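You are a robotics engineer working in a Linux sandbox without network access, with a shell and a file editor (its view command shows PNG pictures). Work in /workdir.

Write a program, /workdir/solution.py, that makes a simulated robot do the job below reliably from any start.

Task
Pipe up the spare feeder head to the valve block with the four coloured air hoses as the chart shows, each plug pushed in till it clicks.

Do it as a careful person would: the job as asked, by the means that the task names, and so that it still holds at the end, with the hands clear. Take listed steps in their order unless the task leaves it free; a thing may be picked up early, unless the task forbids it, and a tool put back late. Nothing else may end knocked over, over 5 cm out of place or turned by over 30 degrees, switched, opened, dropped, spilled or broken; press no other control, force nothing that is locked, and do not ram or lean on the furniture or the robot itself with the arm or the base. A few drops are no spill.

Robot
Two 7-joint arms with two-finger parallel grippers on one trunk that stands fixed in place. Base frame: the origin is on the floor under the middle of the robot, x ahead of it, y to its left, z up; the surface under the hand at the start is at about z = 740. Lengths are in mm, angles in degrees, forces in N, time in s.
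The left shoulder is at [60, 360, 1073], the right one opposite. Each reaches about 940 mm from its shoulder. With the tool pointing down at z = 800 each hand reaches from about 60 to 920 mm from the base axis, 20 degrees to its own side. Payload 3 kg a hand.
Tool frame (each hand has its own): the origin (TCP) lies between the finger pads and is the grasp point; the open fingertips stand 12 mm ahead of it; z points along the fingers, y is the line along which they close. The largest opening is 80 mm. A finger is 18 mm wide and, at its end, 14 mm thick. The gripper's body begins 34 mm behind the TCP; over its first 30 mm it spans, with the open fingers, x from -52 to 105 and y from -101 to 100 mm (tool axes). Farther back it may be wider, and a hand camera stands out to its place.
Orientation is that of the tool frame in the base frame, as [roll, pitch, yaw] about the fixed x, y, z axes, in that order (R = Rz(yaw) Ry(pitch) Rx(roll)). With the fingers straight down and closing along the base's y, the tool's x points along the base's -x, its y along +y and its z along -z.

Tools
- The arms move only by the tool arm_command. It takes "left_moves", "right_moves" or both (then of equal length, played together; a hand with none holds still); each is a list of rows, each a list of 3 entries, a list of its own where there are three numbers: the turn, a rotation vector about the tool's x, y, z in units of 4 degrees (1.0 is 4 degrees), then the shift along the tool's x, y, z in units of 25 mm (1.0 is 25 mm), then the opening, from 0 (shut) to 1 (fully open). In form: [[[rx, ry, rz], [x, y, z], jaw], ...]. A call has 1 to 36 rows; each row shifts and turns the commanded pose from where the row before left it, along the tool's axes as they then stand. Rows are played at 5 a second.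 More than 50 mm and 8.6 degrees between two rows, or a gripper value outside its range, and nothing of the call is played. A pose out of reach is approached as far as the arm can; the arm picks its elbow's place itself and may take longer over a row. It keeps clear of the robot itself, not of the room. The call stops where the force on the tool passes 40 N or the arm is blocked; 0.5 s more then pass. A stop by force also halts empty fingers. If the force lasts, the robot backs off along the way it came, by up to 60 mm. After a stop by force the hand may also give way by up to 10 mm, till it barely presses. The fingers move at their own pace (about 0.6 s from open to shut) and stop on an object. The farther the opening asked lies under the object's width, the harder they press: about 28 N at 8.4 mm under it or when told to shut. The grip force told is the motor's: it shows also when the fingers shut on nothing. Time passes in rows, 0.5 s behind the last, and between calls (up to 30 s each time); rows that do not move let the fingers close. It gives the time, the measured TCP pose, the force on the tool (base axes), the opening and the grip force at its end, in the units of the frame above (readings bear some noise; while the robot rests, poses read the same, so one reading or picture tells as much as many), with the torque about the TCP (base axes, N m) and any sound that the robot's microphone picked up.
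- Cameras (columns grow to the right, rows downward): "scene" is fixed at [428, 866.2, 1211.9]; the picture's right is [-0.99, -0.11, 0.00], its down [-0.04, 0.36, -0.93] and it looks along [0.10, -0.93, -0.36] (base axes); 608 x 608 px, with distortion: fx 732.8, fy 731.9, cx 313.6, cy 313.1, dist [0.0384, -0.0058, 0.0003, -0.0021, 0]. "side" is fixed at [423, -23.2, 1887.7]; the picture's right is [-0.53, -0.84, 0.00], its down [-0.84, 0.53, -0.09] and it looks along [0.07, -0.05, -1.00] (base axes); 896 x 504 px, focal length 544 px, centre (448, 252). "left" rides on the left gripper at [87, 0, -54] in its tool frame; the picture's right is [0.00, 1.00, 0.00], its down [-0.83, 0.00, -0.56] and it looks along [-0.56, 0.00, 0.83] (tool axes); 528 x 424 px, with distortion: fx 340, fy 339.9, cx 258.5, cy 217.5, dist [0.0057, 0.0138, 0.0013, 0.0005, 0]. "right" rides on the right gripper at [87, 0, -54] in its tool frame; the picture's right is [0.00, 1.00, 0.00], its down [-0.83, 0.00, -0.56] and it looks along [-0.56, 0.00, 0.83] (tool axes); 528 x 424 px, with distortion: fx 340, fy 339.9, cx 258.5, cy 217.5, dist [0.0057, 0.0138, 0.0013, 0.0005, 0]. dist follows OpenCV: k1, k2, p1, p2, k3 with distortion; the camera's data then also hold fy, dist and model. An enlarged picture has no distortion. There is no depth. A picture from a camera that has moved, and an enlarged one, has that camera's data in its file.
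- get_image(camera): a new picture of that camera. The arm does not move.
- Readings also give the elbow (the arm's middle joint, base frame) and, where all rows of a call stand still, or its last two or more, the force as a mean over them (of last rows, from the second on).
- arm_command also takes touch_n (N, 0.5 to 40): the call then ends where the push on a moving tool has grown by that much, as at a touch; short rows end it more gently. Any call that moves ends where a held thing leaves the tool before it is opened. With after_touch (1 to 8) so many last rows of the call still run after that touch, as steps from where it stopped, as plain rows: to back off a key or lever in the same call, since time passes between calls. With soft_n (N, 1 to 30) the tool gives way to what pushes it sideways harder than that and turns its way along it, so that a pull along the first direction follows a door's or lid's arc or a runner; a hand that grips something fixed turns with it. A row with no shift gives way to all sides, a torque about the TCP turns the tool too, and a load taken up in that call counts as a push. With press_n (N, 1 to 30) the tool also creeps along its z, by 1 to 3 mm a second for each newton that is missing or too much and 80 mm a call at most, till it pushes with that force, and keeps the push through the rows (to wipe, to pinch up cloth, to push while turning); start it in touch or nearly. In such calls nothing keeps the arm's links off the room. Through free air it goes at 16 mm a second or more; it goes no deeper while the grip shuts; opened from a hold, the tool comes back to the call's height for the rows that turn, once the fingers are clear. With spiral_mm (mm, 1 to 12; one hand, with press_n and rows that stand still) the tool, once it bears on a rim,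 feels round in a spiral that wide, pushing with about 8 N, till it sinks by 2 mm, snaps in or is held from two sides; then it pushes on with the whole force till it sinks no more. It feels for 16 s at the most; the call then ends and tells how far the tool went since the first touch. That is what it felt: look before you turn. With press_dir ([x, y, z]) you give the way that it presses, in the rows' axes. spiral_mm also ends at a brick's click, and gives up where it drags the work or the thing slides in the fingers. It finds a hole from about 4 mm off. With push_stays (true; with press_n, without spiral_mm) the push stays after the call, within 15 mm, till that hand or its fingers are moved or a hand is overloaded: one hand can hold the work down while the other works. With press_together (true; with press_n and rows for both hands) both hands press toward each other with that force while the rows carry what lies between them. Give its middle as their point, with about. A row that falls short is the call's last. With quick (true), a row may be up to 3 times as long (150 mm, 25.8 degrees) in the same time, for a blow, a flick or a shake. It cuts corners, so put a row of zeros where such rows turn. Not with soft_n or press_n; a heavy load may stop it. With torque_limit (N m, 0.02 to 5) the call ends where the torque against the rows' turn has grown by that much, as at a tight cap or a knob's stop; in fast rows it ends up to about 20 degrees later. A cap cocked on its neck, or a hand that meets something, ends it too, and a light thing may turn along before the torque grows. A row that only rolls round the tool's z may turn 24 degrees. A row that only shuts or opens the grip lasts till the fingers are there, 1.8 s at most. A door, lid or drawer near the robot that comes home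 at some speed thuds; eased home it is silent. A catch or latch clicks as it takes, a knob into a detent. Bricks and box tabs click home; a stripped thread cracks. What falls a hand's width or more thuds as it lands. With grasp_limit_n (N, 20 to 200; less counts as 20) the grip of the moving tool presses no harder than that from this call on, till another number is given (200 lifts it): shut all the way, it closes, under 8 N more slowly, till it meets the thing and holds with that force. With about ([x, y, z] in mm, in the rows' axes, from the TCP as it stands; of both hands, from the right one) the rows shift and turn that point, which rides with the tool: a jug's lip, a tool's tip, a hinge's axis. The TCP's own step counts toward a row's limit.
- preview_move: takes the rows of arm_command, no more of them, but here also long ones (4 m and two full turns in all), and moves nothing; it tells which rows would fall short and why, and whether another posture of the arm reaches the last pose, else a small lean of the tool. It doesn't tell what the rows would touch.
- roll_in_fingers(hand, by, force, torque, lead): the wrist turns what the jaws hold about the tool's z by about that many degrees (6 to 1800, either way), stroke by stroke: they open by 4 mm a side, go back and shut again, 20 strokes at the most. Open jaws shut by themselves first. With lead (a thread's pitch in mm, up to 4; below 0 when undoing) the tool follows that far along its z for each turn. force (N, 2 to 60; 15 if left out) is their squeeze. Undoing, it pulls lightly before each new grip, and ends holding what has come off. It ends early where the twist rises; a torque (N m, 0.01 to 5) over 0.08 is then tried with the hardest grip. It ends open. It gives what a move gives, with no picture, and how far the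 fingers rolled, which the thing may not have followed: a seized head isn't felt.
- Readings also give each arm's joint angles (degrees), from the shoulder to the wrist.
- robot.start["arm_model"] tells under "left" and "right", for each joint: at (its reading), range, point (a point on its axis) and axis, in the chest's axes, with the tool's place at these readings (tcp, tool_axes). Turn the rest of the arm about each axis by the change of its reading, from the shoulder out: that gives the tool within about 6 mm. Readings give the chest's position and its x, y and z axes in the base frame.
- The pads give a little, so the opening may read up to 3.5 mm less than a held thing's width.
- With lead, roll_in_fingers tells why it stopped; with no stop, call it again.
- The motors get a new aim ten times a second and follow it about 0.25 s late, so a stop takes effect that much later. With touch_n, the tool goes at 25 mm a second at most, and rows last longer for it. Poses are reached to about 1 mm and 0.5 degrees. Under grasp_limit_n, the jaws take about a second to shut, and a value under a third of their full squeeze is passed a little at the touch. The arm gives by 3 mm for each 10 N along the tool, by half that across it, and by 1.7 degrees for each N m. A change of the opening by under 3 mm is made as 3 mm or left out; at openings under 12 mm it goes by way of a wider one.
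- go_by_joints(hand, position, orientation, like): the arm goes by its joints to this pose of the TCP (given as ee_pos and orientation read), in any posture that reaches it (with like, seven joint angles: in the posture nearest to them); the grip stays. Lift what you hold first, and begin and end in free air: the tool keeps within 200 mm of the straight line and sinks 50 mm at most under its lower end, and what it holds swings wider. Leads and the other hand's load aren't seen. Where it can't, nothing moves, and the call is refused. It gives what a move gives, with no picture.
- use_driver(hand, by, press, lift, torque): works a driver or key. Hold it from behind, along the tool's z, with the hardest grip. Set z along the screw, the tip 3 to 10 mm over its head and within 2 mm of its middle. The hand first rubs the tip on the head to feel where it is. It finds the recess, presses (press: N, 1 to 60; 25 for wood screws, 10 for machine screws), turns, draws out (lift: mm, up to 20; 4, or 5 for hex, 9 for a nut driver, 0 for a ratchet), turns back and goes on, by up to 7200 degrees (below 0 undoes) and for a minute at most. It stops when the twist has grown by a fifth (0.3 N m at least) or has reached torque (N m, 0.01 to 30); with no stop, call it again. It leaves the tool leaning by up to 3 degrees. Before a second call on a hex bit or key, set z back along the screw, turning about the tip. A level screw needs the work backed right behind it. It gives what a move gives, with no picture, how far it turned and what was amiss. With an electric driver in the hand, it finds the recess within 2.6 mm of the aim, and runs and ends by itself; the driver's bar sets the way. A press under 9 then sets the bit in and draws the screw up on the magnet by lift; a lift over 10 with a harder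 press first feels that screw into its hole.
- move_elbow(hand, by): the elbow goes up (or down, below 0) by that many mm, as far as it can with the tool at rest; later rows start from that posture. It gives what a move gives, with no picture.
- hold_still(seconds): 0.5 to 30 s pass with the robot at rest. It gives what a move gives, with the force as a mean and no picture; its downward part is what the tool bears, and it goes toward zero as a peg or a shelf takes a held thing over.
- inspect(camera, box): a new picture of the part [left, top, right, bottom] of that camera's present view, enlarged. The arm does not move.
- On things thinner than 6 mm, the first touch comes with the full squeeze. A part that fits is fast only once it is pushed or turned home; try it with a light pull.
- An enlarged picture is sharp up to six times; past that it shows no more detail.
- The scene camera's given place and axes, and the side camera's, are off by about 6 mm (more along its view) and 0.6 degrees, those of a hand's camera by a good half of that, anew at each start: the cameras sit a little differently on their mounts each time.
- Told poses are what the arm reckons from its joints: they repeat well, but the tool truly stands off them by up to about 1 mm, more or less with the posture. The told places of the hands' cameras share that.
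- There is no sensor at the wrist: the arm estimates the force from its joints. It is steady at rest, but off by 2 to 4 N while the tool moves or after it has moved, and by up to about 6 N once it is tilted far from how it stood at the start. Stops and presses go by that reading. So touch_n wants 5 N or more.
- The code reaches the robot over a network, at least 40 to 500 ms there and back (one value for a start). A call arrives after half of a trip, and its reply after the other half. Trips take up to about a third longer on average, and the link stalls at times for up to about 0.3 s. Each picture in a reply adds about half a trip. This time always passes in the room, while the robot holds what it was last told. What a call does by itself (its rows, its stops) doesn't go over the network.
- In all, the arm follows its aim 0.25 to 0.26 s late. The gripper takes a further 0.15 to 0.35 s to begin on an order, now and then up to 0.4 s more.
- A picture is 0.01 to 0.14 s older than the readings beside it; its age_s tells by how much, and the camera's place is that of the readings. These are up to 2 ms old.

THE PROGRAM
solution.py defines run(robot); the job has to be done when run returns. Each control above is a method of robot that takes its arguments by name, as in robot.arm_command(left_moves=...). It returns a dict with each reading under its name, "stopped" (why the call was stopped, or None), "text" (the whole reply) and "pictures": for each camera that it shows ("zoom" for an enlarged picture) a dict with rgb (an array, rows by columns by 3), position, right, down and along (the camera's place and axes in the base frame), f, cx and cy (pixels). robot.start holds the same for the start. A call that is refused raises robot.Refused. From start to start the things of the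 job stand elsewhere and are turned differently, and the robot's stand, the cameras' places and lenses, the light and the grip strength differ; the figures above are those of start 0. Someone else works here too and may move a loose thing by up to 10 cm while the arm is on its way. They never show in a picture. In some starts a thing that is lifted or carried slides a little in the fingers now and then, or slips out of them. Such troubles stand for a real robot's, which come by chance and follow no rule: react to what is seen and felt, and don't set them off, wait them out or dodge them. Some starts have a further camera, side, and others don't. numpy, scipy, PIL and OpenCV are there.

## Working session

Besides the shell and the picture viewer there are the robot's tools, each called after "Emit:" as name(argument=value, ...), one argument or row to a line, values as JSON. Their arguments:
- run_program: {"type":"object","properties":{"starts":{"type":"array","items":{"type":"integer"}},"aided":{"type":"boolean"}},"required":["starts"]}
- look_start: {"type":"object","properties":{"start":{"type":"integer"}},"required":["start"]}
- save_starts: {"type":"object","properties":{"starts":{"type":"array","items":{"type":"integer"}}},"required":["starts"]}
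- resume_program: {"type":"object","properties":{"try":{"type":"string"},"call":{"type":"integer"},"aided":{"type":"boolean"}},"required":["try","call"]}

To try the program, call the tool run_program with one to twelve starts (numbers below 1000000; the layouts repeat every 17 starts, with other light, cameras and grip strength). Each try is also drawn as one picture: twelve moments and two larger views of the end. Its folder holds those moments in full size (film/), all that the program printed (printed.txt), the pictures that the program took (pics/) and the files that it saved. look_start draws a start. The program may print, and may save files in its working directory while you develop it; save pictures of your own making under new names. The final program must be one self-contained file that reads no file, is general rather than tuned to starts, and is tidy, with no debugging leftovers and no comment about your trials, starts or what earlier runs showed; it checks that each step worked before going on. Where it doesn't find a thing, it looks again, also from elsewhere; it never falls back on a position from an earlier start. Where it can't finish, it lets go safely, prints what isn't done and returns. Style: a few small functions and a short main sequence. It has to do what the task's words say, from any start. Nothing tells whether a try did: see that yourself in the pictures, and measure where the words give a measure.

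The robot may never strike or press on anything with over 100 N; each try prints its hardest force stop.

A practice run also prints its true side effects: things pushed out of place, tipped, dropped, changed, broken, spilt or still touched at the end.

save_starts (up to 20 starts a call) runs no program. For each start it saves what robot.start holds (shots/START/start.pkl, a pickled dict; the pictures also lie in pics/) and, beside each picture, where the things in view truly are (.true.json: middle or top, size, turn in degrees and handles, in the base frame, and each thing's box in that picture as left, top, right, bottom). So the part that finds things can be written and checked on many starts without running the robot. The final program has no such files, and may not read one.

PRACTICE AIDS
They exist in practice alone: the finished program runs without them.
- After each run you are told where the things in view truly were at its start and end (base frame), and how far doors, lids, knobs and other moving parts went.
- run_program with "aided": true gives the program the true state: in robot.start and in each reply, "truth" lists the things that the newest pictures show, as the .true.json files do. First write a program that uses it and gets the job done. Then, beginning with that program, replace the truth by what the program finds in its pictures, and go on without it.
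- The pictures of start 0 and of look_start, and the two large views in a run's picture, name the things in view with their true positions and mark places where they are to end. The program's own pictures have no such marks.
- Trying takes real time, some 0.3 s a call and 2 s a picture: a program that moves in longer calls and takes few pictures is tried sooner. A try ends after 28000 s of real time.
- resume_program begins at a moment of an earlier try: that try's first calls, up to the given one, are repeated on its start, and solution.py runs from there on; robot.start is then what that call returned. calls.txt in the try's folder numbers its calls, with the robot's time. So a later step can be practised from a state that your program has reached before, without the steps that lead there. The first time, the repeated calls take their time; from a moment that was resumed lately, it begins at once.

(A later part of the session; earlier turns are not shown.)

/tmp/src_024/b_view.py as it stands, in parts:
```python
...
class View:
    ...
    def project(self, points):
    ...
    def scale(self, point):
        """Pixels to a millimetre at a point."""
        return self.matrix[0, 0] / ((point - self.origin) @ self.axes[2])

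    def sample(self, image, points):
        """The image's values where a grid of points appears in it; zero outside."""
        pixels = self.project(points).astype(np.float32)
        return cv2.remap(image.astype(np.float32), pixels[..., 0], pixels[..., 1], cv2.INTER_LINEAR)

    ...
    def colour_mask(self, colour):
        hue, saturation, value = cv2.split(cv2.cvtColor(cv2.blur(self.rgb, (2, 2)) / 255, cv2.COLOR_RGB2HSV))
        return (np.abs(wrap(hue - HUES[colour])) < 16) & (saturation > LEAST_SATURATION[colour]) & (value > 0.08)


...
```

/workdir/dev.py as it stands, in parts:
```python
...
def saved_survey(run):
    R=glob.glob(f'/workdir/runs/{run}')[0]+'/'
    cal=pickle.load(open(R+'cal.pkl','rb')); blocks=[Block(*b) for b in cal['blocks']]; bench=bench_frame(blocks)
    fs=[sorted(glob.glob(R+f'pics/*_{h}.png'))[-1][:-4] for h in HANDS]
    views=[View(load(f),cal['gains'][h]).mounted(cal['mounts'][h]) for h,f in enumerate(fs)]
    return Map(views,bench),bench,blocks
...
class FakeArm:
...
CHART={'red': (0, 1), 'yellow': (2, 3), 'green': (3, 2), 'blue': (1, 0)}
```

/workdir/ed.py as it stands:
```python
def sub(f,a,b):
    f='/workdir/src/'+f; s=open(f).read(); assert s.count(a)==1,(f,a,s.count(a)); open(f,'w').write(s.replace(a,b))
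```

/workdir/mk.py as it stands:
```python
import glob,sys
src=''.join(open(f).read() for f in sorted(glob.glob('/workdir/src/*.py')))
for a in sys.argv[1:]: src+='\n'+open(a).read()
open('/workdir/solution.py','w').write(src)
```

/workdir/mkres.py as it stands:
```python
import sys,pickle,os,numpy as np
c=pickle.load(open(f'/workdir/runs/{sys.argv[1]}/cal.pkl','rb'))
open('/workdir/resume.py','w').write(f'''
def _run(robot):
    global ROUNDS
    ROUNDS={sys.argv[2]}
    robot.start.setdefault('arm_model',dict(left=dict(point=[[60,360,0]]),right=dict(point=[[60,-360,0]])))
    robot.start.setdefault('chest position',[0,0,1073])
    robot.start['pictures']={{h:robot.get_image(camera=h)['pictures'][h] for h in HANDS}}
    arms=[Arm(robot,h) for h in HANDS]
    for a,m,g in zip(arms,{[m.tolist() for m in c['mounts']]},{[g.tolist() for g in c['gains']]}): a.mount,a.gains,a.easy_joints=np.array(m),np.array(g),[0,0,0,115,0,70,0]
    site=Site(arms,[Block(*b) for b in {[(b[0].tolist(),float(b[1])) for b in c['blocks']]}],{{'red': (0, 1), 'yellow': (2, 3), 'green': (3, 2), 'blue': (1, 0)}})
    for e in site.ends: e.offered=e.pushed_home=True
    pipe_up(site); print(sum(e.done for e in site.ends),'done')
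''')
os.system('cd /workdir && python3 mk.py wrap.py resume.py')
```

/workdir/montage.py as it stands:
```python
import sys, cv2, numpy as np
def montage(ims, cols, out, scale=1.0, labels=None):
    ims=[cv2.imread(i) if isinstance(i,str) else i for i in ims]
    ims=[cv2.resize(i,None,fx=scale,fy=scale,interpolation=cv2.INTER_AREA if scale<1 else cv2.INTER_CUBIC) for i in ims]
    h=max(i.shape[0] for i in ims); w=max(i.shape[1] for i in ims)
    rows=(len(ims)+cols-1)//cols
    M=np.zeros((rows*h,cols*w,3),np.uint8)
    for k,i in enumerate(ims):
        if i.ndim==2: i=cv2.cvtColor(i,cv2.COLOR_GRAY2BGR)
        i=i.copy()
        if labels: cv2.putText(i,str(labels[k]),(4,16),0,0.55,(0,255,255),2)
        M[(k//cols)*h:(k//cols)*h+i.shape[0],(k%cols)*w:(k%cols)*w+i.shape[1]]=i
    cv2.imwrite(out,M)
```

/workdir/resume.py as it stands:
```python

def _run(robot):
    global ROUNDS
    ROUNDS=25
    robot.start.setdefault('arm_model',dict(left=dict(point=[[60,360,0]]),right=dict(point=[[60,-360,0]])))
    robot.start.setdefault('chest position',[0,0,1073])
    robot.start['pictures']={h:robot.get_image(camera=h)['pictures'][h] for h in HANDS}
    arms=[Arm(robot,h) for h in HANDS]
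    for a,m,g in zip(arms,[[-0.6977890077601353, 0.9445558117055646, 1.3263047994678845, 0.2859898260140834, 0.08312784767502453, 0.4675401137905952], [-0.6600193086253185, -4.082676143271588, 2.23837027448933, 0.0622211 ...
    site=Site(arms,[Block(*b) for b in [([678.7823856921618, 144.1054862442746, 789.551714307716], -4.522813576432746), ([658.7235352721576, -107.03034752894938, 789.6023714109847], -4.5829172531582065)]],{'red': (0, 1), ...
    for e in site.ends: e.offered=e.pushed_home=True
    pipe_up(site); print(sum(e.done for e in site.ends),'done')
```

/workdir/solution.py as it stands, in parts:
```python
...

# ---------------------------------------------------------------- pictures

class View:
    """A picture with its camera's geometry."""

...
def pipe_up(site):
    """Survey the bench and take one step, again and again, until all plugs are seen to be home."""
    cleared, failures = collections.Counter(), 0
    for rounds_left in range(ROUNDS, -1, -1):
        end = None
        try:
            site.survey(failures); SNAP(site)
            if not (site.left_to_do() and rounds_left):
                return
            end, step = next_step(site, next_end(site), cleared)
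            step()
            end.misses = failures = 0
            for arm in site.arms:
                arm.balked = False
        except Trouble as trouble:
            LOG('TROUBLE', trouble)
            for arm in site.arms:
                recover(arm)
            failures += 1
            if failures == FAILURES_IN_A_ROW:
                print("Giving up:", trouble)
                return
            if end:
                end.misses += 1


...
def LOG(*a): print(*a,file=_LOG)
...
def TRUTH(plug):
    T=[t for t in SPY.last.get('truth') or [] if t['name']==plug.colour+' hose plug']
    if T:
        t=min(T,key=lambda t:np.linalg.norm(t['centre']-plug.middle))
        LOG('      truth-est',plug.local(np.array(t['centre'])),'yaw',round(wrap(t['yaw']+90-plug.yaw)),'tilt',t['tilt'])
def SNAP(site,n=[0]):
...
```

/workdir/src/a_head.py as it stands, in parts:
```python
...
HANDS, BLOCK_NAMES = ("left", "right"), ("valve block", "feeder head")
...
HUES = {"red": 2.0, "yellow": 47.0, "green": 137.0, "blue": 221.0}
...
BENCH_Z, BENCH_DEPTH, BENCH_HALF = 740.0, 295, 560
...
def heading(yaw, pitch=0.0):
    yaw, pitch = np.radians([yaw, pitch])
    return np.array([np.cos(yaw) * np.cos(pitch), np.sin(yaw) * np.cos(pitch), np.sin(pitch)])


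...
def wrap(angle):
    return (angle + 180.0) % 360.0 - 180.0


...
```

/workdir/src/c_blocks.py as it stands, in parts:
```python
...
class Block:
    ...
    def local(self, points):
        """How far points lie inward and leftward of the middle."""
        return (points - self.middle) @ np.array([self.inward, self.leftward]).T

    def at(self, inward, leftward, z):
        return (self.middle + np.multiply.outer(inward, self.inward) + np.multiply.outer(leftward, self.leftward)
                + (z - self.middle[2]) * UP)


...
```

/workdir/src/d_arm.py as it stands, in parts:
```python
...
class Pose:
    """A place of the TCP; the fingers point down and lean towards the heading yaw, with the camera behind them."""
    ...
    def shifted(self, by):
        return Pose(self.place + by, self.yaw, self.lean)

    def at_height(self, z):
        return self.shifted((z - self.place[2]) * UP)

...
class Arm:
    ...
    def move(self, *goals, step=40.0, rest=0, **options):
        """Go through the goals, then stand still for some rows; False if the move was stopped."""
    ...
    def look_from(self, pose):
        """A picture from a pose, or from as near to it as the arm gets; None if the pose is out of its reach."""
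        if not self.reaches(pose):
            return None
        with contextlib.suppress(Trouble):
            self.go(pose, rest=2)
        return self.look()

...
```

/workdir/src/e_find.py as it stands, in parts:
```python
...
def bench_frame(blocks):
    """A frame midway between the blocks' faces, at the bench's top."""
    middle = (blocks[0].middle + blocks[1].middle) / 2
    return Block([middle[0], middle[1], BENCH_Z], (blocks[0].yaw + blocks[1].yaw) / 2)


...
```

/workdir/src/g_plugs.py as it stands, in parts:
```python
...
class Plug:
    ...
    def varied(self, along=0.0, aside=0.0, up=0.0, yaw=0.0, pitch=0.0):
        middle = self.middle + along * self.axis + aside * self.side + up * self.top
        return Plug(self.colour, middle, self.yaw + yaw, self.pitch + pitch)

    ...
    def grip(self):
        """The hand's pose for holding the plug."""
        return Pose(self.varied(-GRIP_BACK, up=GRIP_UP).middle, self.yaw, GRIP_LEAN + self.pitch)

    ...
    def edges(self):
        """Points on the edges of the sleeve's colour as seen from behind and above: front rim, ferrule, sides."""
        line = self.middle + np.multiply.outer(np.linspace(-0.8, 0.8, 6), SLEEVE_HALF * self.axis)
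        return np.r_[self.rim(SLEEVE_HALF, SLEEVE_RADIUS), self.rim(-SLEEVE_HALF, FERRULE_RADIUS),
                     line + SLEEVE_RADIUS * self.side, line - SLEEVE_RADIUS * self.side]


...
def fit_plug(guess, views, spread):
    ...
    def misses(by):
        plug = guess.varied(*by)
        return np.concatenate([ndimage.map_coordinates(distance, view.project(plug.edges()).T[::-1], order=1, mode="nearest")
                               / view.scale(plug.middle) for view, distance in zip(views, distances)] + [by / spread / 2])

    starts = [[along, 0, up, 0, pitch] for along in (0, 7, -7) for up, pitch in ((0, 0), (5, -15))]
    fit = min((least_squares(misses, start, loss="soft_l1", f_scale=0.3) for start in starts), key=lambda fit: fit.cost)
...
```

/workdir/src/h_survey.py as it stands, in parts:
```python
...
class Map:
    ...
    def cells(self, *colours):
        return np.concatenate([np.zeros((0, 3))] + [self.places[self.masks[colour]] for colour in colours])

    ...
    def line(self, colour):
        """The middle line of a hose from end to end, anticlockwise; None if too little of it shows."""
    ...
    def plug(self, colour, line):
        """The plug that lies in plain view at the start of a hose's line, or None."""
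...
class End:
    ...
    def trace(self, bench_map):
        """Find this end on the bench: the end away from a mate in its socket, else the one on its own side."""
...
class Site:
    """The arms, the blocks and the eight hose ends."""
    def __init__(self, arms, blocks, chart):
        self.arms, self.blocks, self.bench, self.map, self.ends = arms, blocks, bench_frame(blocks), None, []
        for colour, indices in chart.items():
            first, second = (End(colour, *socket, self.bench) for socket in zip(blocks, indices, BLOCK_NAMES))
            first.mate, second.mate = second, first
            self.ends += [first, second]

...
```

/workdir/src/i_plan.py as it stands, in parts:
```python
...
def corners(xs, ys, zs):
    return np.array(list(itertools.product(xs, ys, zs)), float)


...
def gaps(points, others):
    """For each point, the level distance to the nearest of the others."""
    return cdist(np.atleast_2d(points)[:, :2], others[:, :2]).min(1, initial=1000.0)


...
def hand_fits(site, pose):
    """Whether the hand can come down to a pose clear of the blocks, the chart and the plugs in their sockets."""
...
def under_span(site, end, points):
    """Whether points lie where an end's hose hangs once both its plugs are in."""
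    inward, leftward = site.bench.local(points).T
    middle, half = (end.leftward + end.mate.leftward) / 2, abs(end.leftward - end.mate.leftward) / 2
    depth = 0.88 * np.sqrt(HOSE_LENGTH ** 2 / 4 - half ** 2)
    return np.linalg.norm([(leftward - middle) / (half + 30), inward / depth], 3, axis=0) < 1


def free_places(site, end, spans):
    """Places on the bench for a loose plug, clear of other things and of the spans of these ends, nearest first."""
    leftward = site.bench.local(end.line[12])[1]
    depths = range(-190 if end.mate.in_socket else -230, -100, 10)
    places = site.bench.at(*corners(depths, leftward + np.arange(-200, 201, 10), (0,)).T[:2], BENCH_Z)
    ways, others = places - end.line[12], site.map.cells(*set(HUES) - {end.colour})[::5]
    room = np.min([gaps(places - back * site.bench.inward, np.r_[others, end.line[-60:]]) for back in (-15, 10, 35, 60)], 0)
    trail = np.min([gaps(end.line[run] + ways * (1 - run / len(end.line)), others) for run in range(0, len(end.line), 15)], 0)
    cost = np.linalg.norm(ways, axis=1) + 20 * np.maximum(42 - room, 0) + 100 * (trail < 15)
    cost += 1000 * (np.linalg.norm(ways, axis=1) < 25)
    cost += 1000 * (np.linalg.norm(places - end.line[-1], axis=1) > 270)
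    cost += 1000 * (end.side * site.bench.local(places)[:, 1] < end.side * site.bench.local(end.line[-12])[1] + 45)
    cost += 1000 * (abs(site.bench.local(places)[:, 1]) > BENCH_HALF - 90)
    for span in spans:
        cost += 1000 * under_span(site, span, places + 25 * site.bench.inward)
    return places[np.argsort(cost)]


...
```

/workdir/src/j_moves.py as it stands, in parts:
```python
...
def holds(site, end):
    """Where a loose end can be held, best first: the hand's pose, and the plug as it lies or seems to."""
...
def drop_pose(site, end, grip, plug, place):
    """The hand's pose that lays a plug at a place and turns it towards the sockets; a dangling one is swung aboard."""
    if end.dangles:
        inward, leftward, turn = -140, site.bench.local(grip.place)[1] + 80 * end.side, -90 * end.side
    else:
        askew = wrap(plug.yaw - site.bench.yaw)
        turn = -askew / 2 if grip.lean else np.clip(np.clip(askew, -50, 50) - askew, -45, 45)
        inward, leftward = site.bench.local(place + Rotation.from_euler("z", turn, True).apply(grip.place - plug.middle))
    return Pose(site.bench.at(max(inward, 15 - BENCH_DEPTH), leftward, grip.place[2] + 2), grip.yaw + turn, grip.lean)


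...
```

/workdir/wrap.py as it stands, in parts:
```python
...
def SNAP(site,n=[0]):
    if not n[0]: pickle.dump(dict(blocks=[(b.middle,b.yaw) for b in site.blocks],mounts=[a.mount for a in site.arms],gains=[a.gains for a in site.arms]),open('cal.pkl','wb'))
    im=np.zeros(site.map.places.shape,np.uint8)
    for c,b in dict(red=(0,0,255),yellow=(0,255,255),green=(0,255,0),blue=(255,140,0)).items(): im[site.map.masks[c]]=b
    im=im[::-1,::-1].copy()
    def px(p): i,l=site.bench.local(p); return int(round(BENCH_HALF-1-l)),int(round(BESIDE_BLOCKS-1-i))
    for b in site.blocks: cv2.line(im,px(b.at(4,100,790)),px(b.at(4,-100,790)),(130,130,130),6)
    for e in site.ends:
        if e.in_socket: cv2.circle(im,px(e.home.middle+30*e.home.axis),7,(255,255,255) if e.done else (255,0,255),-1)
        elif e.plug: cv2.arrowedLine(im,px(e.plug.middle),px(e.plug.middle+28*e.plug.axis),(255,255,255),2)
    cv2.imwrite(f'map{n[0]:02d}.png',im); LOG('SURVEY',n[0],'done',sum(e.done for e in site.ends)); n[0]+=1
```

```bash
cd /workdir && ls runs | tail -30 && python3 mkres.py 034_start322 25 && sed -n 345,360p runs/034_start322/calls.txt
```

```text
027_start109
027_start110
027_start111
027_start112
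027_start113
027_start114
033_start113
033_start202
033_start217
033_start223
033_start230
033_start232
033_start254
033_start259
033_start277
033_start279
033_start285
033_start290
034_start306
034_start307
034_start308
034_start309
034_start310
034_start311
034_start312
034_start313
034_start314
034_start316
034_start320
034_start322
345 551.4 s inspect
346 553.2 s arm_command
347 557.6 s arm_command
348 558.5 s arm_command
349 560.0 s arm_command
350 561.5 s arm_command
351 562.6 s arm_command
352 565.1 s arm_command
353 567.6 s arm_command
354 567.8 s get_image
355 568.1 s get_image
356 568.4 s inspect
357 568.7 s inspect
358 570.5 s arm_command
359 571.8 s arm_command
360 572.0 s get_image
```

Emit:
resume_program(
  try="034_start322",
  call=353,
)

```text
start 322: the program ran to its end; ended at 1170 s after 378 calls; force stops 2, the hardest at 40 N; side effects: none; picture: runs/035_start322/film.png
truly, at the start (base frame, mm): red air hose middle [540.0, 20.0, 743.0]; red hose plug middle [660.0, 8.0, 747.0], turned -118.0 degrees; red hose plug middle [618.0, -72.0, 747.0], turned -118.0 degrees; blue air hose middle [601.0, 272.0, 743.0]; blue hose plug middle [672.0, 369.0, 747.0], turned -58.0 degrees; blue hose plug middle [719.0, 292.0, 747.0], turned -58.0 degrees; yellow air hose middle [410.0, 52.0, 744.0]; yellow hose plug middle [489.0, 142.0, 747.0], turned -63.0 degrees; yellow hose plug middle [531.0, 61.0, 748.0], turned -64.0 degrees; green air hose middle [419.0, -296.0, 743.0]; green hose plug middle [504.0, -211.0, 747.0], turned -67.0 degrees; green hose plug middle [539.0, -294.0, 747.0], turned -67.0 degrees; hose chart middle [870.0, -116.0, 913.0], turned -91.0 degrees
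truly, at the end (base frame, mm): red air hose middle [633.0, 93.0, 789.0]; red hose plug middle [651.0, -82.0, 790.0], turned -97.0 degrees; red hose plug middle [675.0, 214.0, 790.0], turned -96.0 degrees; blue air hose middle [563.0, 72.0, 765.0]; blue hose plug middle [671.0, 168.0, 789.0], turned -93.0 degrees; blue hose plug middle [656.0, -37.0, 790.0], turned -95.0 degrees; yellow air hose middle [446.0, -149.0, 755.0]; yellow hose plug middle [645.0, -175.0, 790.0], turned 25.0 degrees; yellow hose plug middle [319.0, -133.0, 623.0], turned 175.0 degrees; green air hose middle [555.0, -18.0, 768.0]; green hose plug middle [664.0, 76.0, 790.0], turned -94.0 degrees; green hose plug middle [648.0, -129.0, 790.0], turned -94.0 degrees; hose chart middle [870.0, -116.0, 913.0], turned -91.0 degrees
Giving up: there is no room to take hold of the yellow hose
7 done
```

```bash
cd /workdir && cat ev.sh maps.py; ./ev.sh 035_start322 | cut -c1-220 | tail -90
```

```text
#!/bin/bash
grep -E '^(SURVEY|CONNECT|SHIFT|TROUBLE|PUSH)' runs/$1/log.txt | awk '/^SURVEY/{printf "\n%s/%s ",$2,$4;next}{printf "%s; ",$0}' | sed 's/  */ /g' | cut -c1-170; echo
import sys,glob,cv2
from montage import *
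d=sys.argv[1]; cols=int(sys.argv[2]); sc=float(sys.argv[3]); ids=[]
for a in sys.argv[4:]:
    if '-' in a: lo,hi=a.split('-'); ids+=list(range(int(lo),int(hi)+1))
    else: ids.append(int(a))
f=sorted(glob.glob(f'runs/{d}/map*.png'))
if ids: f=[x for x in f if int(x[-6:-4]) in ids]
ims=[cv2.copyMakeBorder(cv2.imread(x),1,1,1,1,cv2.BORDER_CONSTANT,value=(90,90,90)) for x in f]
montage(ims,cols,'v/m.png',sc,[x[-6:-4] for x in f])

0/3 SHIFT red 1 left lean 0 [-243. -80.4] 3 -> [-140. -0.4] -87; 
1/3 SHIFT red 1 left lean 0 [-223.1 -14.5] -18 -> [-172. -78.6] -63; TROUBLE the fingers came down on something; 
2/3 SHIFT red 1 left lean 0 [-229. -24.6] -15 -> [-140. 55.4] -105; 
3/3 SHIFT red 1 left lean 0 [-208.2 28.6] 67 -> [-280. -126.5] 45; 
4/3 SHIFT red 1 left lean 0 [-182.8 -110.3] 13 -> [-140. -30.3] -77; 
5/3 SHIFT red 1 left lean 0 [-243.5 -54.4] -9 -> [-140. 25.6] -99; TROUBLE the fingers came down on something; 
6/3 SHIFT red 1 left lean 0 [-227.5 -62.1] 2 -> [-140. 17.9] -88; 
7/3 CONNECT red 1 left [-260.6 21.7] -164; 
8/3 PUSH HOME red 1; 
9/4 CONNECT green 1 left [ -68.2 -181.5] 23; 
10/5 CONNECT green -1 left [-163.4 -152.8] -71; 
11/6 CONNECT yellow -1 right [-208.8 54.9] -44; 
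12/7 TROUBLE there is no room to take hold of the yellow hose; 
13/7 TROUBLE there is no room to take hold of the yellow hose; 
14/7 TROUBLE there is no room to take hold of the yellow hose; 
15/7 TROUBLE there is no room to take hold of the yellow hose; 
16/7 TROUBLE there is no room to take hold of the yellow hose; 
17/7 TROUBLE there is no room to take hold of the yellow hose; 
18/7 TROUBLE there is no room to take hold of the yellow hose; 
19/7 TROUBLE there is no room to take hold of the yellow hose; 
20/7 TROUBLE there is no room to take hold of the yellow hose; 
21/7 TROUBLE there is no room to take hold of the yellow hose; 
22/7 TROUBLE there is no room to take hold of the yellow hose; 
23/7 TROUBLE there is no room to take hold of the yellow hose; 
```

View /workdir/runs/035_start322/film.png

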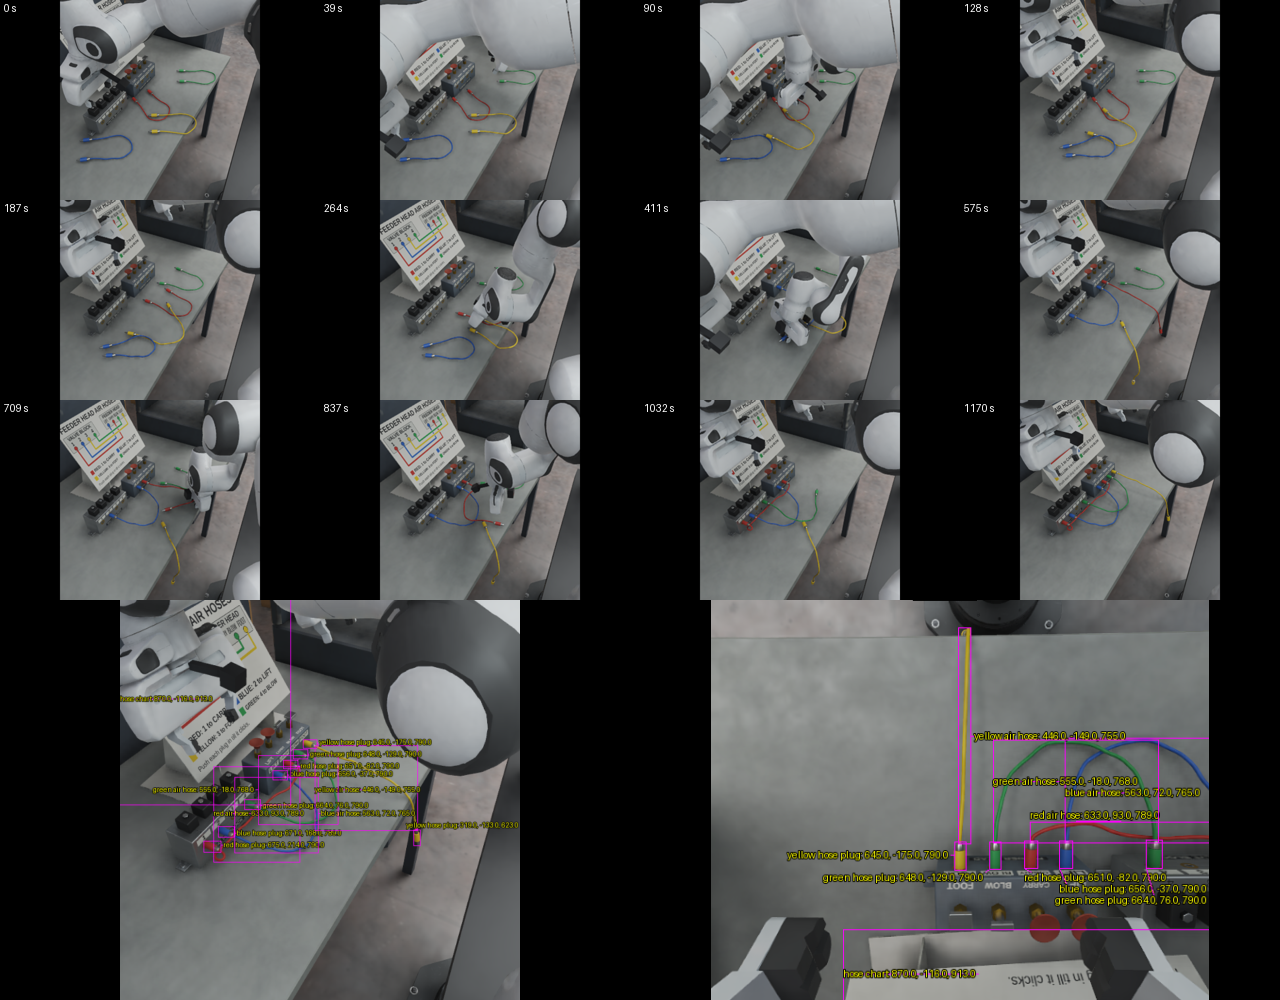

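```bash
cd /workdir && awk '/^SURVEY 12/,/^SURVEY 14/' runs/035_start322/log.txt | cut -c1-260 | head -40; cat dev.py | head -80; ls runs/035_start322/pics | tail -8; python3 maps.py 035_start322 2 0.6 0-7 11 12
```

```text
SURVEY 12 done 7
TROUBLE there is no room to take hold of the yellow hose
# 313 1122.5 l 3  [576.5, 246.2, 1109.6] [179.8, -24.8, 175.6] F [0.5, 0.0, -1.7] o 79.8 J [6, 12, 6, 95, 2, 98, 7] ['stops so far: 2, the hardest at 40 N']
# 314 1123.8 r 3  [539.8, -191.4, 1109.4] [-180.0, -24.6, 175.0] F [-0.2, 1.4, 0.2] o 80.1 J [16, 6, 0, 102, 9, 94, 20] ['stops so far: 2, the hardest at 40 N']
# 315 get_image left
# 316 get_image right
# 317 inspect left
   socket red -0.2 1.0
   socket yellow -3.0 0.0
   socket green -0.2 1.0
   socket blue 0.4 1.0
# 318 inspect right
   socket red 0.6 1.0
   socket yellow 0.2 1.0
   socket green 0.0 1.0
   socket blue 0.0 1.0
SURVEY 13 done 7
TROUBLE there is no room to take hold of the yellow hose
# 319 1127.0 r 4  [496.8, -228.6, 1109.3] [-180.0, -24.6, 175.0] F [0.5, 0.8, 1.9] o 80.1 J [15, -2, -2, 114, 8, 93, 17] ['stops so far: 2, the hardest at 40 N']
# 320 1128.6 l 4  [539.3, 289.2, 1109.7] [179.8, -24.8, 175.6] F [0.7, 1.0, -1.6] o 79.8 J [4, 4, 4, 106, 1, 96, 3] ['stops so far: 2, the hardest at 40 N']
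# 321 get_image left
# 322 get_image right
# 323 inspect left
   socket red -0.4 1.0
   socket yellow -3.0 0.06
   socket green 0.2 0.71
   socket blue 0.6 1.0
# 324 inspect right
   socket red 0.6 1.0
   socket yellow 0.2 1.0
   socket green 0.4 1.0
   socket blue 0.4 1.0
SURVEY 14 done 7
import glob, json, sys, os, numpy as np, cv2
from geo import load
from montage import montage
np.set_printoptions(precision=1,suppress=True,linewidth=200)
def source(): return ''.join(open(f).read() for f in sorted(glob.glob('/workdir/src/*.py')))
exec(compile(source(),'main','exec'))
def truth(s):
    T={}
    for c in ['scene','side','left','right']:
        for t in json.load(open(f'/workdir/shots/{s}/pics/000_{c}.true.json'))['things']: T[(t['name'],tuple(t['centre']))]=t
    return list(T.values())
import pickle
def saved_survey(run):
    R=glob.glob(f'/workdir/runs/{run}')[0]+'/'
    cal=pickle.load(open(R+'cal.pkl','rb')); blocks=[Block(*b) for b in cal['blocks']]; bench=bench_frame(blocks)
    fs=[sorted(glob.glob(R+f'pics/*_{h}.png'))[-1][:-4] for h in HANDS]
    views=[View(load(f),cal['gains'][h]).mounted(cal['mounts'][h]) for h,f in enumerate(fs)]
    return Map(views,bench),bench,blocks
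BGR=dict(red=(0,0,255),yellow=(0,255,255),green=(0,255,0),blue=(255,140,0))
def draw(S):
    im=np.zeros(S.places.shape,np.uint8)
    for c,b in BGR.items(): im[S.masks[c]]=b
    return im[::-1,::-1].copy()
def px(bench,p):
    i,l=bench.local(p); return int(round(BENCH_HALF-1-l)),int(round(BESIDE_BLOCKS-1-i))
SAVED=[f'015_start{s}' for s in (2,4,5,9,10,11,14,15,16)]+['016_start6','016_start13']

def LOG(*a): print(*a)
def TRUTH(p): pass
class FakeArm:
    def __init__(s,h): s.hand=h; s.side=1 if h=='left' else -1
    def reaches(s,*p): return True
CHART={'red': (0, 1), 'yellow': (2, 3), 'green': (3, 2), 'blue': (1, 0)}
788_left.json
788_left.png
789_right.json
789_right.png
790_zoom.json
790_zoom.png
791_zoom.json
791_zoom.png
```

View /workdir/v/m.png

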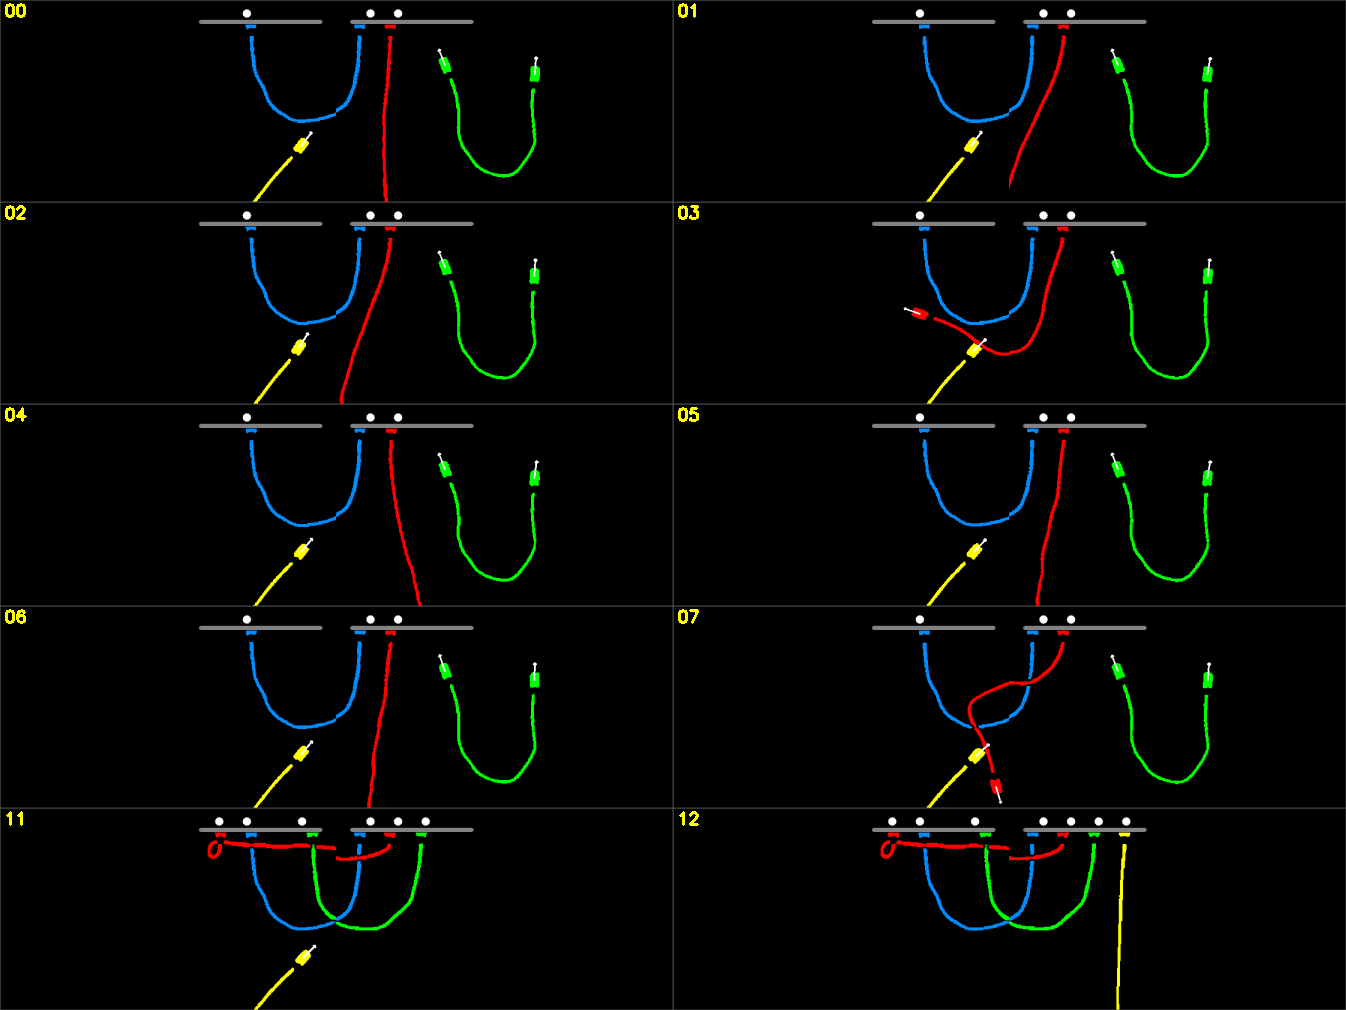

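```bash
cd /workdir && cat > t50.py <<'E'
from dev import *
S,bench,blocks=saved_survey('035_start322')
site=Site([FakeArm(h) for h in HANDS],blocks,CHART); site.map=S
for e in site.ends: e.in_socket=not(e.colour=='yellow' and e.side==1)
end=[e for e in site.ends if not e.in_socket][0]; end.trace(S)
H=holds(site,end); print(len(H),end.dangles)
for g,p in H[:3]:
    d=drop_pose(site,end,g,p,None); print(bench.local(g.place),bench.local(d.place),hand_fits(site,d),[hand_fits(site,d.shifted(-k*bench.inward)) for k in (10,20,25,30)])
E
python3 t50.py; grep -n "SURVEY 12" -B22 runs/035_start322/log.txt | grep '#' | cut -c1-120; sed -n 655,668p runs/035_start322/calls.txt
```

```text
17 True
[-242.6 -183. ] [-140. -103.] False [np.False_, np.False_, np.True_, np.True_]
[-234.6 -183.1] [-140.  -103.1] False [np.False_, np.False_, np.True_, np.True_]
[-226.6 -183.4] [-140.  -103.4] False [np.False_, np.False_, np.True_, np.True_]
450-# 301 1104.8 r 5  [614.1, -172.9, 798.3] [-179.9, 19.2, 175.3] F [-0.2, 2.2, 0.6] o 13.8 J [31, 31, -13, 129, -21, 3
451-# 302 1109.6 r 5 {'press_n': 30, 'spiral_mm': 4} [635.5, -173.8, 797.9] [-179.3, 17.5, 175.9] F [-2.0, 1.8, 1.2] o 1
453-# 303 1110.5 r 1  [635.5, -173.8, 797.9] [-179.3, 17.5, 175.9] F [-0.8, 1.5, 0.8] o 13.8 J [26, 33, -9, 124, -19, 8,
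454-# 304 1111.8 r 2  [635.5, -173.7, 797.8] [-179.5, 17.8, 175.6] F [-1.1, 1.9, 0.7] o 24.7 J [26, 33, -9, 124, -19, 8,
455-# 305 1113.3 r 4  [623.2, -172.7, 835.5] [180.0, 17.7, 175.4] F [0.5, 1.3, 0.3] o 24.7 J [26, 26, -8, 128, -19, 10, 
456-# 306 1114.5 r 2  [622.5, -172.4, 910.4] [180.0, 17.7, 175.4] F [-0.2, 2.5, 2.4] o 24.7 J [24, 16, -6, 129, -16, 19,
457-# 307 1117.0 r 9  [540.1, -192.0, 1109.3] [-180.0, -24.6, 175.0] F [-1.4, 1.2, 0.7] o 80.1 J [16, 6, 0, 102, 8, 94, 
458-# 308 1119.5 l 9  [576.9, 246.2, 1109.4] [179.8, -24.8, 175.6] F [-0.2, -0.6, -1.2] o 79.8 J [6, 12, 6, 95, 2, 98, 7
459-# 309 get_image left
460-# 310 get_image right
461-# 311 inspect left
466-# 312 inspect right
655 1109.6 s arm_command
656 1110.5 s arm_command
657 1111.8 s arm_command
658 1113.3 s arm_command
659 1114.5 s arm_command
660 1117.0 s arm_command
661 1119.5 s arm_command
662 1119.7 s get_image
663 1120.0 s get_image
664 1120.3 s inspect
665 1120.7 s inspect
666 1122.5 s arm_command
667 1123.8 s arm_command
668 1124.0 s get_image
```

```bash
cd /workdir && python3 - <<'E'
from ed import sub
sub('j_moves.py',"-140, site.bench.local(grip.place)[1] + 80 * end.side, -90 * end.side","-170, site.bench.local(grip.place)[1] + 100 * end.side, -115 * end.side")
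E
grep -n "turn = " src/j_moves.py; python3 t50.py; python3 mkres.py 034_start322 14
```

```text
63:        inward, leftward, turn = -170, site.bench.local(grip.place)[1] + 100 * end.side, -115 * end.side
66:        turn = -askew / 2 if grip.lean else np.clip(np.clip(askew, -50, 50) - askew, -45, 45)
17 True
[-242.6 -183. ] [-170.  -83.] True [np.True_, np.True_, np.True_, np.True_]
[-234.6 -183.1] [-170.   -83.1] True [np.True_, np.True_, np.True_, np.True_]
[-226.6 -183.4] [-170.   -83.4] True [np.True_, np.True_, np.True_, np.True_]
```

Emit:
resume_program(
  try="035_start322",
  call=661,
)

```text
start 322: the program ran to its end; ended at 1241 s after 68 calls; force stops 2, the hardest at 40 N; side effects: none; picture: runs/036_start322/film.png
truly, at the start (base frame, mm): red air hose middle [540.0, 20.0, 743.0]; red hose plug middle [660.0, 8.0, 747.0], turned -118.0 degrees; red hose plug middle [618.0, -72.0, 747.0], turned -118.0 degrees; blue air hose middle [601.0, 272.0, 743.0]; blue hose plug middle [672.0, 369.0, 747.0], turned -58.0 degrees; blue hose plug middle [719.0, 292.0, 747.0], turned -58.0 degrees; yellow air hose middle [410.0, 52.0, 744.0]; yellow hose plug middle [489.0, 142.0, 747.0], turned -63.0 degrees; yellow hose plug middle [531.0, 61.0, 748.0], turned -64.0 degrees; green air hose middle [419.0, -296.0, 743.0]; green hose plug middle [504.0, -211.0, 747.0], turned -67.0 degrees; green hose plug middle [539.0, -294.0, 747.0], turned -67.0 degrees; hose chart middle [870.0, -116.0, 913.0], turned -91.0 degrees
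truly, at the end (base frame, mm): red air hose middle [636.0, 92.0, 787.0]; red hose plug middle [651.0, -82.0, 790.0], turned -98.0 degrees; red hose plug middle [675.0, 214.0, 790.0], turned -94.0 degrees; blue air hose middle [563.0, 73.0, 765.0]; blue hose plug middle [671.0, 168.0, 789.0], turned -95.0 degrees; blue hose plug middle [656.0, -37.0, 790.0], turned -95.0 degrees; yellow air hose middle [572.0, -15.0, 794.0]; yellow hose plug middle [644.0, -174.0, 790.0], turned 71.0 degrees; yellow hose plug middle [668.0, 122.0, 790.0], turned 87.0 degrees; green air hose middle [555.0, -18.0, 767.0]; green hose plug middle [664.0, 76.0, 790.0], turned -94.0 degrees; green hose plug middle [648.0, -129.0, 790.0], turned -95.0 degrees; hose chart middle [870.0, -116.0, 913.0], turned -91.0 degrees
8 done
```

```bash
cd /workdir && cat > mk.py <<'E'
import glob,sys,re
src=''.join(open(f).read() for f in sorted(glob.glob('/workdir/src/*.py')))
if len(sys.argv)==1:
    src=re.sub(r'^ *(LOG|TRUTH)\(.*\n','',src,flags=re.M).replace('; SNAP(site)','')
    src=re.sub(r'\n+# ------','\n\n\n# ------',src)
for a in sys.argv[1:]: src+='\n'+open(a).read()
open('/workdir/solution.py','w').write(src)
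E
python3 mk.py && grep -nE "LOG|TRUTH|SNAP|open\(|pickle|truth|imwrite" solution.py; python3 - <<'E'
import ast,collections,builtins
src=open('/workdir/solution.py').read(); t=ast.parse(src)
names=collections.Counter(); defs=set(); attrs=collections.Counter(); stored=set()
for n in ast.walk(t):
    if isinstance(n,ast.Name):
        if isinstance(n.ctx,ast.Load): names[n.id]+=1
        else: defs.add(n.id)
    elif isinstance(n,ast.Attribute):
        if isinstance(n.ctx,ast.Load): attrs[n.attr]+=1
        else: stored.add(n.attr)
    elif isinstance(n,(ast.FunctionDef,ast.ClassDef)): defs.add(n.name)
    elif isinstance(n,ast.arg): defs.add(n.arg)
    elif isinstance(n,ast.alias): defs.add(n.asname or n.name)
    elif isinstance(n,ast.ExceptHandler) and n.name: defs.add(n.name)
print('unused',[d for d in defs if not names[d] and not attrs[d]]); print('unused attrs',[a for a in stored if not attrs[a]])
print('undefined',[n for n in names if n not in defs and not hasattr(builtins,n)])
for f in ast.walk(t):
    if isinstance(f,ast.FunctionDef):
        st={n.id for n in ast.walk(f) if isinstance(n,ast.Name) and isinstance(n.ctx,ast.Store)}|{a.arg for a in f.args.args}
        ld={n.id for n in ast.walk(f) if isinstance(n,ast.Name) and isinstance(n.ctx,ast.Load)}
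        if st-ld-{'_','self'}: print(f.name,'unused local',st-ld-{'_'})
        if f.end_lineno-f.lineno>20: print(f.name,f.end_lineno-f.lineno+1,'lines')
print(len(src.splitlines()),'lines; longest',max(map(len,src.splitlines())), sum(len(l)>120 for l in src.splitlines()))
E
awk 'length>120{print FILENAME":"FNR": "$0}' src/*.py | grep -v LOG
```

```text
unused ['_', '__init__']
unused attrs ['blocks']
undefined []
longest_line 23 lines
pipe_up 23 lines
1030 lines; longest 126 11
src/b_view.py:56:         return np.log(cv2.GaussianBlur(self.rgb, (0, 0), 1.0) + 15) @ np.cos(np.radians(HUES[colour] - np.r_[0, 120, 240]))
src/d_arm.py:95:             self.move(Pose(self.aim.at_height(max(self.aim.place[2], 980)).place, self.aim.yaw, self.aim.lean + 20), step=15)
src/e_find.py:38:             pose = Pose(block.middle - back * heading(yaw) - 30 * abs(swing) / 35 * block.inward, yaw, lean).at_height(z)
src/g_plugs.py:48:         return np.concatenate([ndimage.map_coordinates(distance, view.project(plug.edges()).T[::-1], order=1, mode="nearest")
src/g_plugs.py:49:                                / view.scale(plug.middle) for view, distance in zip(views, distances)] + [by / spread / 2])
src/h_survey.py:13:     swerve = 1 - np.einsum("ija,iab,ijb->ij", ways, grain, ways) / (lengths ** 2 * np.einsum("iaa->i", grain)[:, None] + 1e-6)
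src/h_survey.py:14:     tree = csgraph.minimum_spanning_tree(lengths * np.where(np.outer(at_edge, at_edge), 0.1, 1 + 3 * (swerve + swerve.T)))
src/h_survey.py:37:             left, right = self.seen[colour] = [view.sample(view.colour_mask(colour), self.places) > 0.5 for view in views]
src/i_plan.py:74:     room = np.min([gaps(places - back * site.bench.inward, np.r_[others, end.line[-60:]]) for back in (-15, 10, 35, 60)], 0)
src/i_plan.py:75:     trail = np.min([gaps(end.line[run] + ways * (1 - run / len(end.line)), others) for run in range(0, len(end.line), 15)], 0)
src/j_moves.py:67:         inward, leftward = site.bench.local(place + Rotation.from_euler("z", turn, True).apply(grip.place - plug.middle))
```

```bash
cd /workdir && cp -r src src_036_backup && python3 - <<'E'
from ed import sub
sub('b_view.py',"""        return np.log(cv2.GaussianBlur(self.rgb, (0, 0), 1.0) + 15) @ np.cos(np.radians(HUES[colour] - np.r_[0, 120, 240]))
""","""        weights = np.cos(np.radians(HUES[colour] - np.r_[0, 120, 240]))
        return np.log(cv2.GaussianBlur(self.rgb, (0, 0), 1.0) + 15) @ weights
""")
sub('d_arm.py',"""            self.move(Pose(self.aim.at_height(max(self.aim.place[2], 980)).place, self.aim.yaw, self.aim.lean + 20), step=15)
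""","""            high = self.aim.at_height(max(self.aim.place[2], 980))
            self.move(Pose(high.place, high.yaw, high.lean + 20), step=15)
""")
sub('e_find.py',"""            pose = Pose(block.middle - back * heading(yaw) - 30 * abs(swing) / 35 * block.inward, yaw, lean).at_height(z)
            view = arm.look_from(pose)
""","""            place = block.middle - back * heading(yaw) - 30 * abs(swing) / 35 * block.inward
            view = arm.look_from(Pose(place, yaw, lean).at_height(z))
""")
sub('g_plugs.py',"""        plug = guess.varied(*by)
        return np.concatenate([ndimage.map_coordinates(distance, view.project(plug.edges()).T[::-1], order=1, mode="nearest")
                               / view.scale(plug.middle) for view, distance in zip(views, distances)] + [by / spread / 2])
""","""        plug = guess.varied(*by)
        off_edges = [ndimage.map_coordinates(distance, view.project(plug.edges()).T[::-1], order=1, mode="nearest")
                     / view.scale(plug.middle) for view, distance in zip(views, distances)]
        return np.concatenate(off_edges + [by / spread / 2])
""")
sub('h_survey.py',"""    swerve = 1 - np.einsum("ija,iab,ijb->ij", ways, grain, ways) / (lengths ** 2 * np.einsum("iaa->i", grain)[:, None] + 1e-6)
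    tree = csgraph.minimum_spanning_tree(lengths * np.where(np.outer(at_edge, at_edge), 0.1, 1 + 3 * (swerve + swerve.T)))
    tree = lengths * (tree.toarray() > 0)
""","""    with_grain = np.einsum("ija,iab,ijb->ij", ways, grain, ways)
    swerve = 1 - with_grain / (lengths ** 2 * np.einsum("iaa->i", grain)[:, None] + 1e-6)
    cost = lengths * np.where(np.outer(at_edge, at_edge), 0.1, 1 + 3 * (swerve + swerve.T))
    tree = lengths * (csgraph.minimum_spanning_tree(cost).toarray() > 0)
""")
sub('h_survey.py',"""            left, right = self.seen[colour] = [view.sample(view.colour_mask(colour), self.places) > 0.5 for view in views]
            mask = np.where(leftward > 0, left, right) &""","""            self.seen[colour] = [view.sample(view.colour_mask(colour), self.places) > 0.5 for view in views]
            mask = np.where(leftward > 0, *self.seen[colour]) &""")
sub('h_survey.py',"self.arms, self.blocks, self.bench, self.map, self.ends = arms, blocks, bench_frame(blocks), None, []","self.arms, self.bench, self.map, self.ends = arms, bench_frame(blocks), None, []")
sub('i_plan.py','''    leftward = site.bench.local(end.line[12])[1]
    depths = range(-190 if end.mate.in_socket else -230, -100, 10)
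    places = site.bench.at(*corners(depths, leftward + np.arange(-200, 201, 10), (0,)).T[:2], BENCH_Z)
    ways, others = places - end.line[12], site.map.cells(*set(HUES) - {end.colour})[::5]
    room = np.min([gaps(places - back * site.bench.inward, np.r_[others, end.line[-60:]]) for back in (-15, 10, 35, 60)], 0)
    trail = np.min([gaps(end.line[run] + ways * (1 - run / len(end.line)), others) for run in range(0, len(end.line), 15)], 0)
    cost = np.linalg.norm(ways, axis=1) + 20 * np.maximum(42 - room, 0) + 100 * (trail < 15)
    cost += 1000 * (np.linalg.norm(ways, axis=1) < 25)
    cost += 1000 * (np.linalg.norm(places - end.line[-1], axis=1) > 270)
    cost += 1000 * (end.side * site.bench.local(places)[:, 1] < end.side * site.bench.local(end.line[-12])[1] + 45)
    cost += 1000 * (abs(site.bench.local(places)[:, 1]) > BENCH_HALF - 90)
    for span in spans:
        cost += 1000 * under_span(site, span, places + 25 * site.bench.inward)
''','''    bench, line = site.bench, end.line
    depths = range(-190 if end.mate.in_socket else -230, -100, 10)
    places = bench.at(*corners(depths, bench.local(line[12])[1] + np.arange(-200, 201, 10), (0,)).T[:2], BENCH_Z)
    ways, others = places - line[12], site.map.cells(*set(HUES) - {end.colour})[::5]
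    room = np.min([gaps(places - back * bench.inward, np.r_[others, line[-60:]]) for back in (-15, 10, 35, 60)], 0)
    trail = np.min([gaps(line[run] + ways * (1 - run / len(line)), others) for run in range(0, len(line), 15)], 0)
    cost = np.linalg.norm(ways, axis=1) + 20 * np.maximum(42 - room, 0) + 100 * (trail < 15)
    cost += 1000 * (np.linalg.norm(ways, axis=1) < 25)
    cost += 1000 * (np.linalg.norm(places - line[-1], axis=1) > 270)
    cost += 1000 * (end.side * bench.local(places)[:, 1] < end.side * bench.local(line[-12])[1] + 45)
    cost += 1000 * (abs(bench.local(places)[:, 1]) > BENCH_HALF - 90)
    for span in spans:
        cost += 1000 * under_span(site, span, places + 25 * bench.inward)
''')
s=open('/workdir/wrap.py').read().replace("site.blocks","[e.block for e in site.ends[:2]]"); open('/workdir/wrap.py','w').write(s)
E
grep -n "site.blocks" *.py | grep -v "^t[0-9]"; awk 'length>120{print FILENAME":"FNR": "$0}' src/*.py | grep -v LOG; python3 t50.py; python3 mk.py; python3 -c "import solution"; cat inject.py; cat sum.sh
```

```text
src/j_moves.py:67:         inward, leftward = site.bench.local(place + Rotation.from_euler("z", turn, True).apply(grip.place - plug.middle))
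17 True
[-242.6 -183. ] [-170.  -83.] True [np.True_, np.True_, np.True_, np.True_]
[-234.6 -183.1] [-170.   -83.1] True [np.True_, np.True_, np.True_, np.True_]
[-226.6 -183.4] [-170.   -83.4] True [np.True_, np.True_, np.True_, np.True_]

# ======== development: let go of a carried plug now and then, to exercise the recovery
_go=Arm.go; _st=dict(rng=None,left=3)
def _go2(self,*goals,**k):
    if _st['rng'] is None: _st['rng']=np.random.default_rng(int(self.robot.start['pictures']['left']['rgb'].sum()))
    r=_st['rng']
    if len(goals)==4 and k.get('step')==20 and _st['left'] and r.random()<0.35:
        _st['left']-=1
        poses=self.path(goals,20); n=int(r.uniform(0.3,1.0)*(len(poses)-1))+1
        self.move(*poses[1:n+1],step=21)
        self.gap=20.0; self.move(rest=2); self.gap=0.0; self.move(rest=2)
        LOG('TROUBLE-INJECTED drop at',n,'of',len(poses)-1)
        raise Trouble('injected')
    return _go(self,*goals,**k)
Arm.go=_go2
#!/bin/bash
for d in runs/$1_*; do echo ${d#runs/} $(grep -c SURVEY $d/log.txt) "$(grep ^TROUBLE $d/log.txt | grep -v INJ| cut -c9-70 | sort | uniq -c | tr -s '\n ' '; ')"; done
```

```bash
cd /workdir && python3 - <<'E'
from ed import sub
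sub('j_moves.py',"""        inward, leftward = site.bench.local(place + Rotation.from_euler("z", turn, True).apply(grip.place - plug.middle))
""","""        offset = Rotation.from_euler("z", turn, degrees=True).apply(grip.place - plug.middle)
        inward, leftward = site.bench.local(place + offset)
""")
E
python3 mk.py && python3 -c "import solution" && md5sum solution.py && grep -cE "LOG|TRUTH|SNAP" solution.py; cp solution.py final_037.py
```

```text
441520dc61c5d6566039cb6975d4f89b  solution.py
0
```

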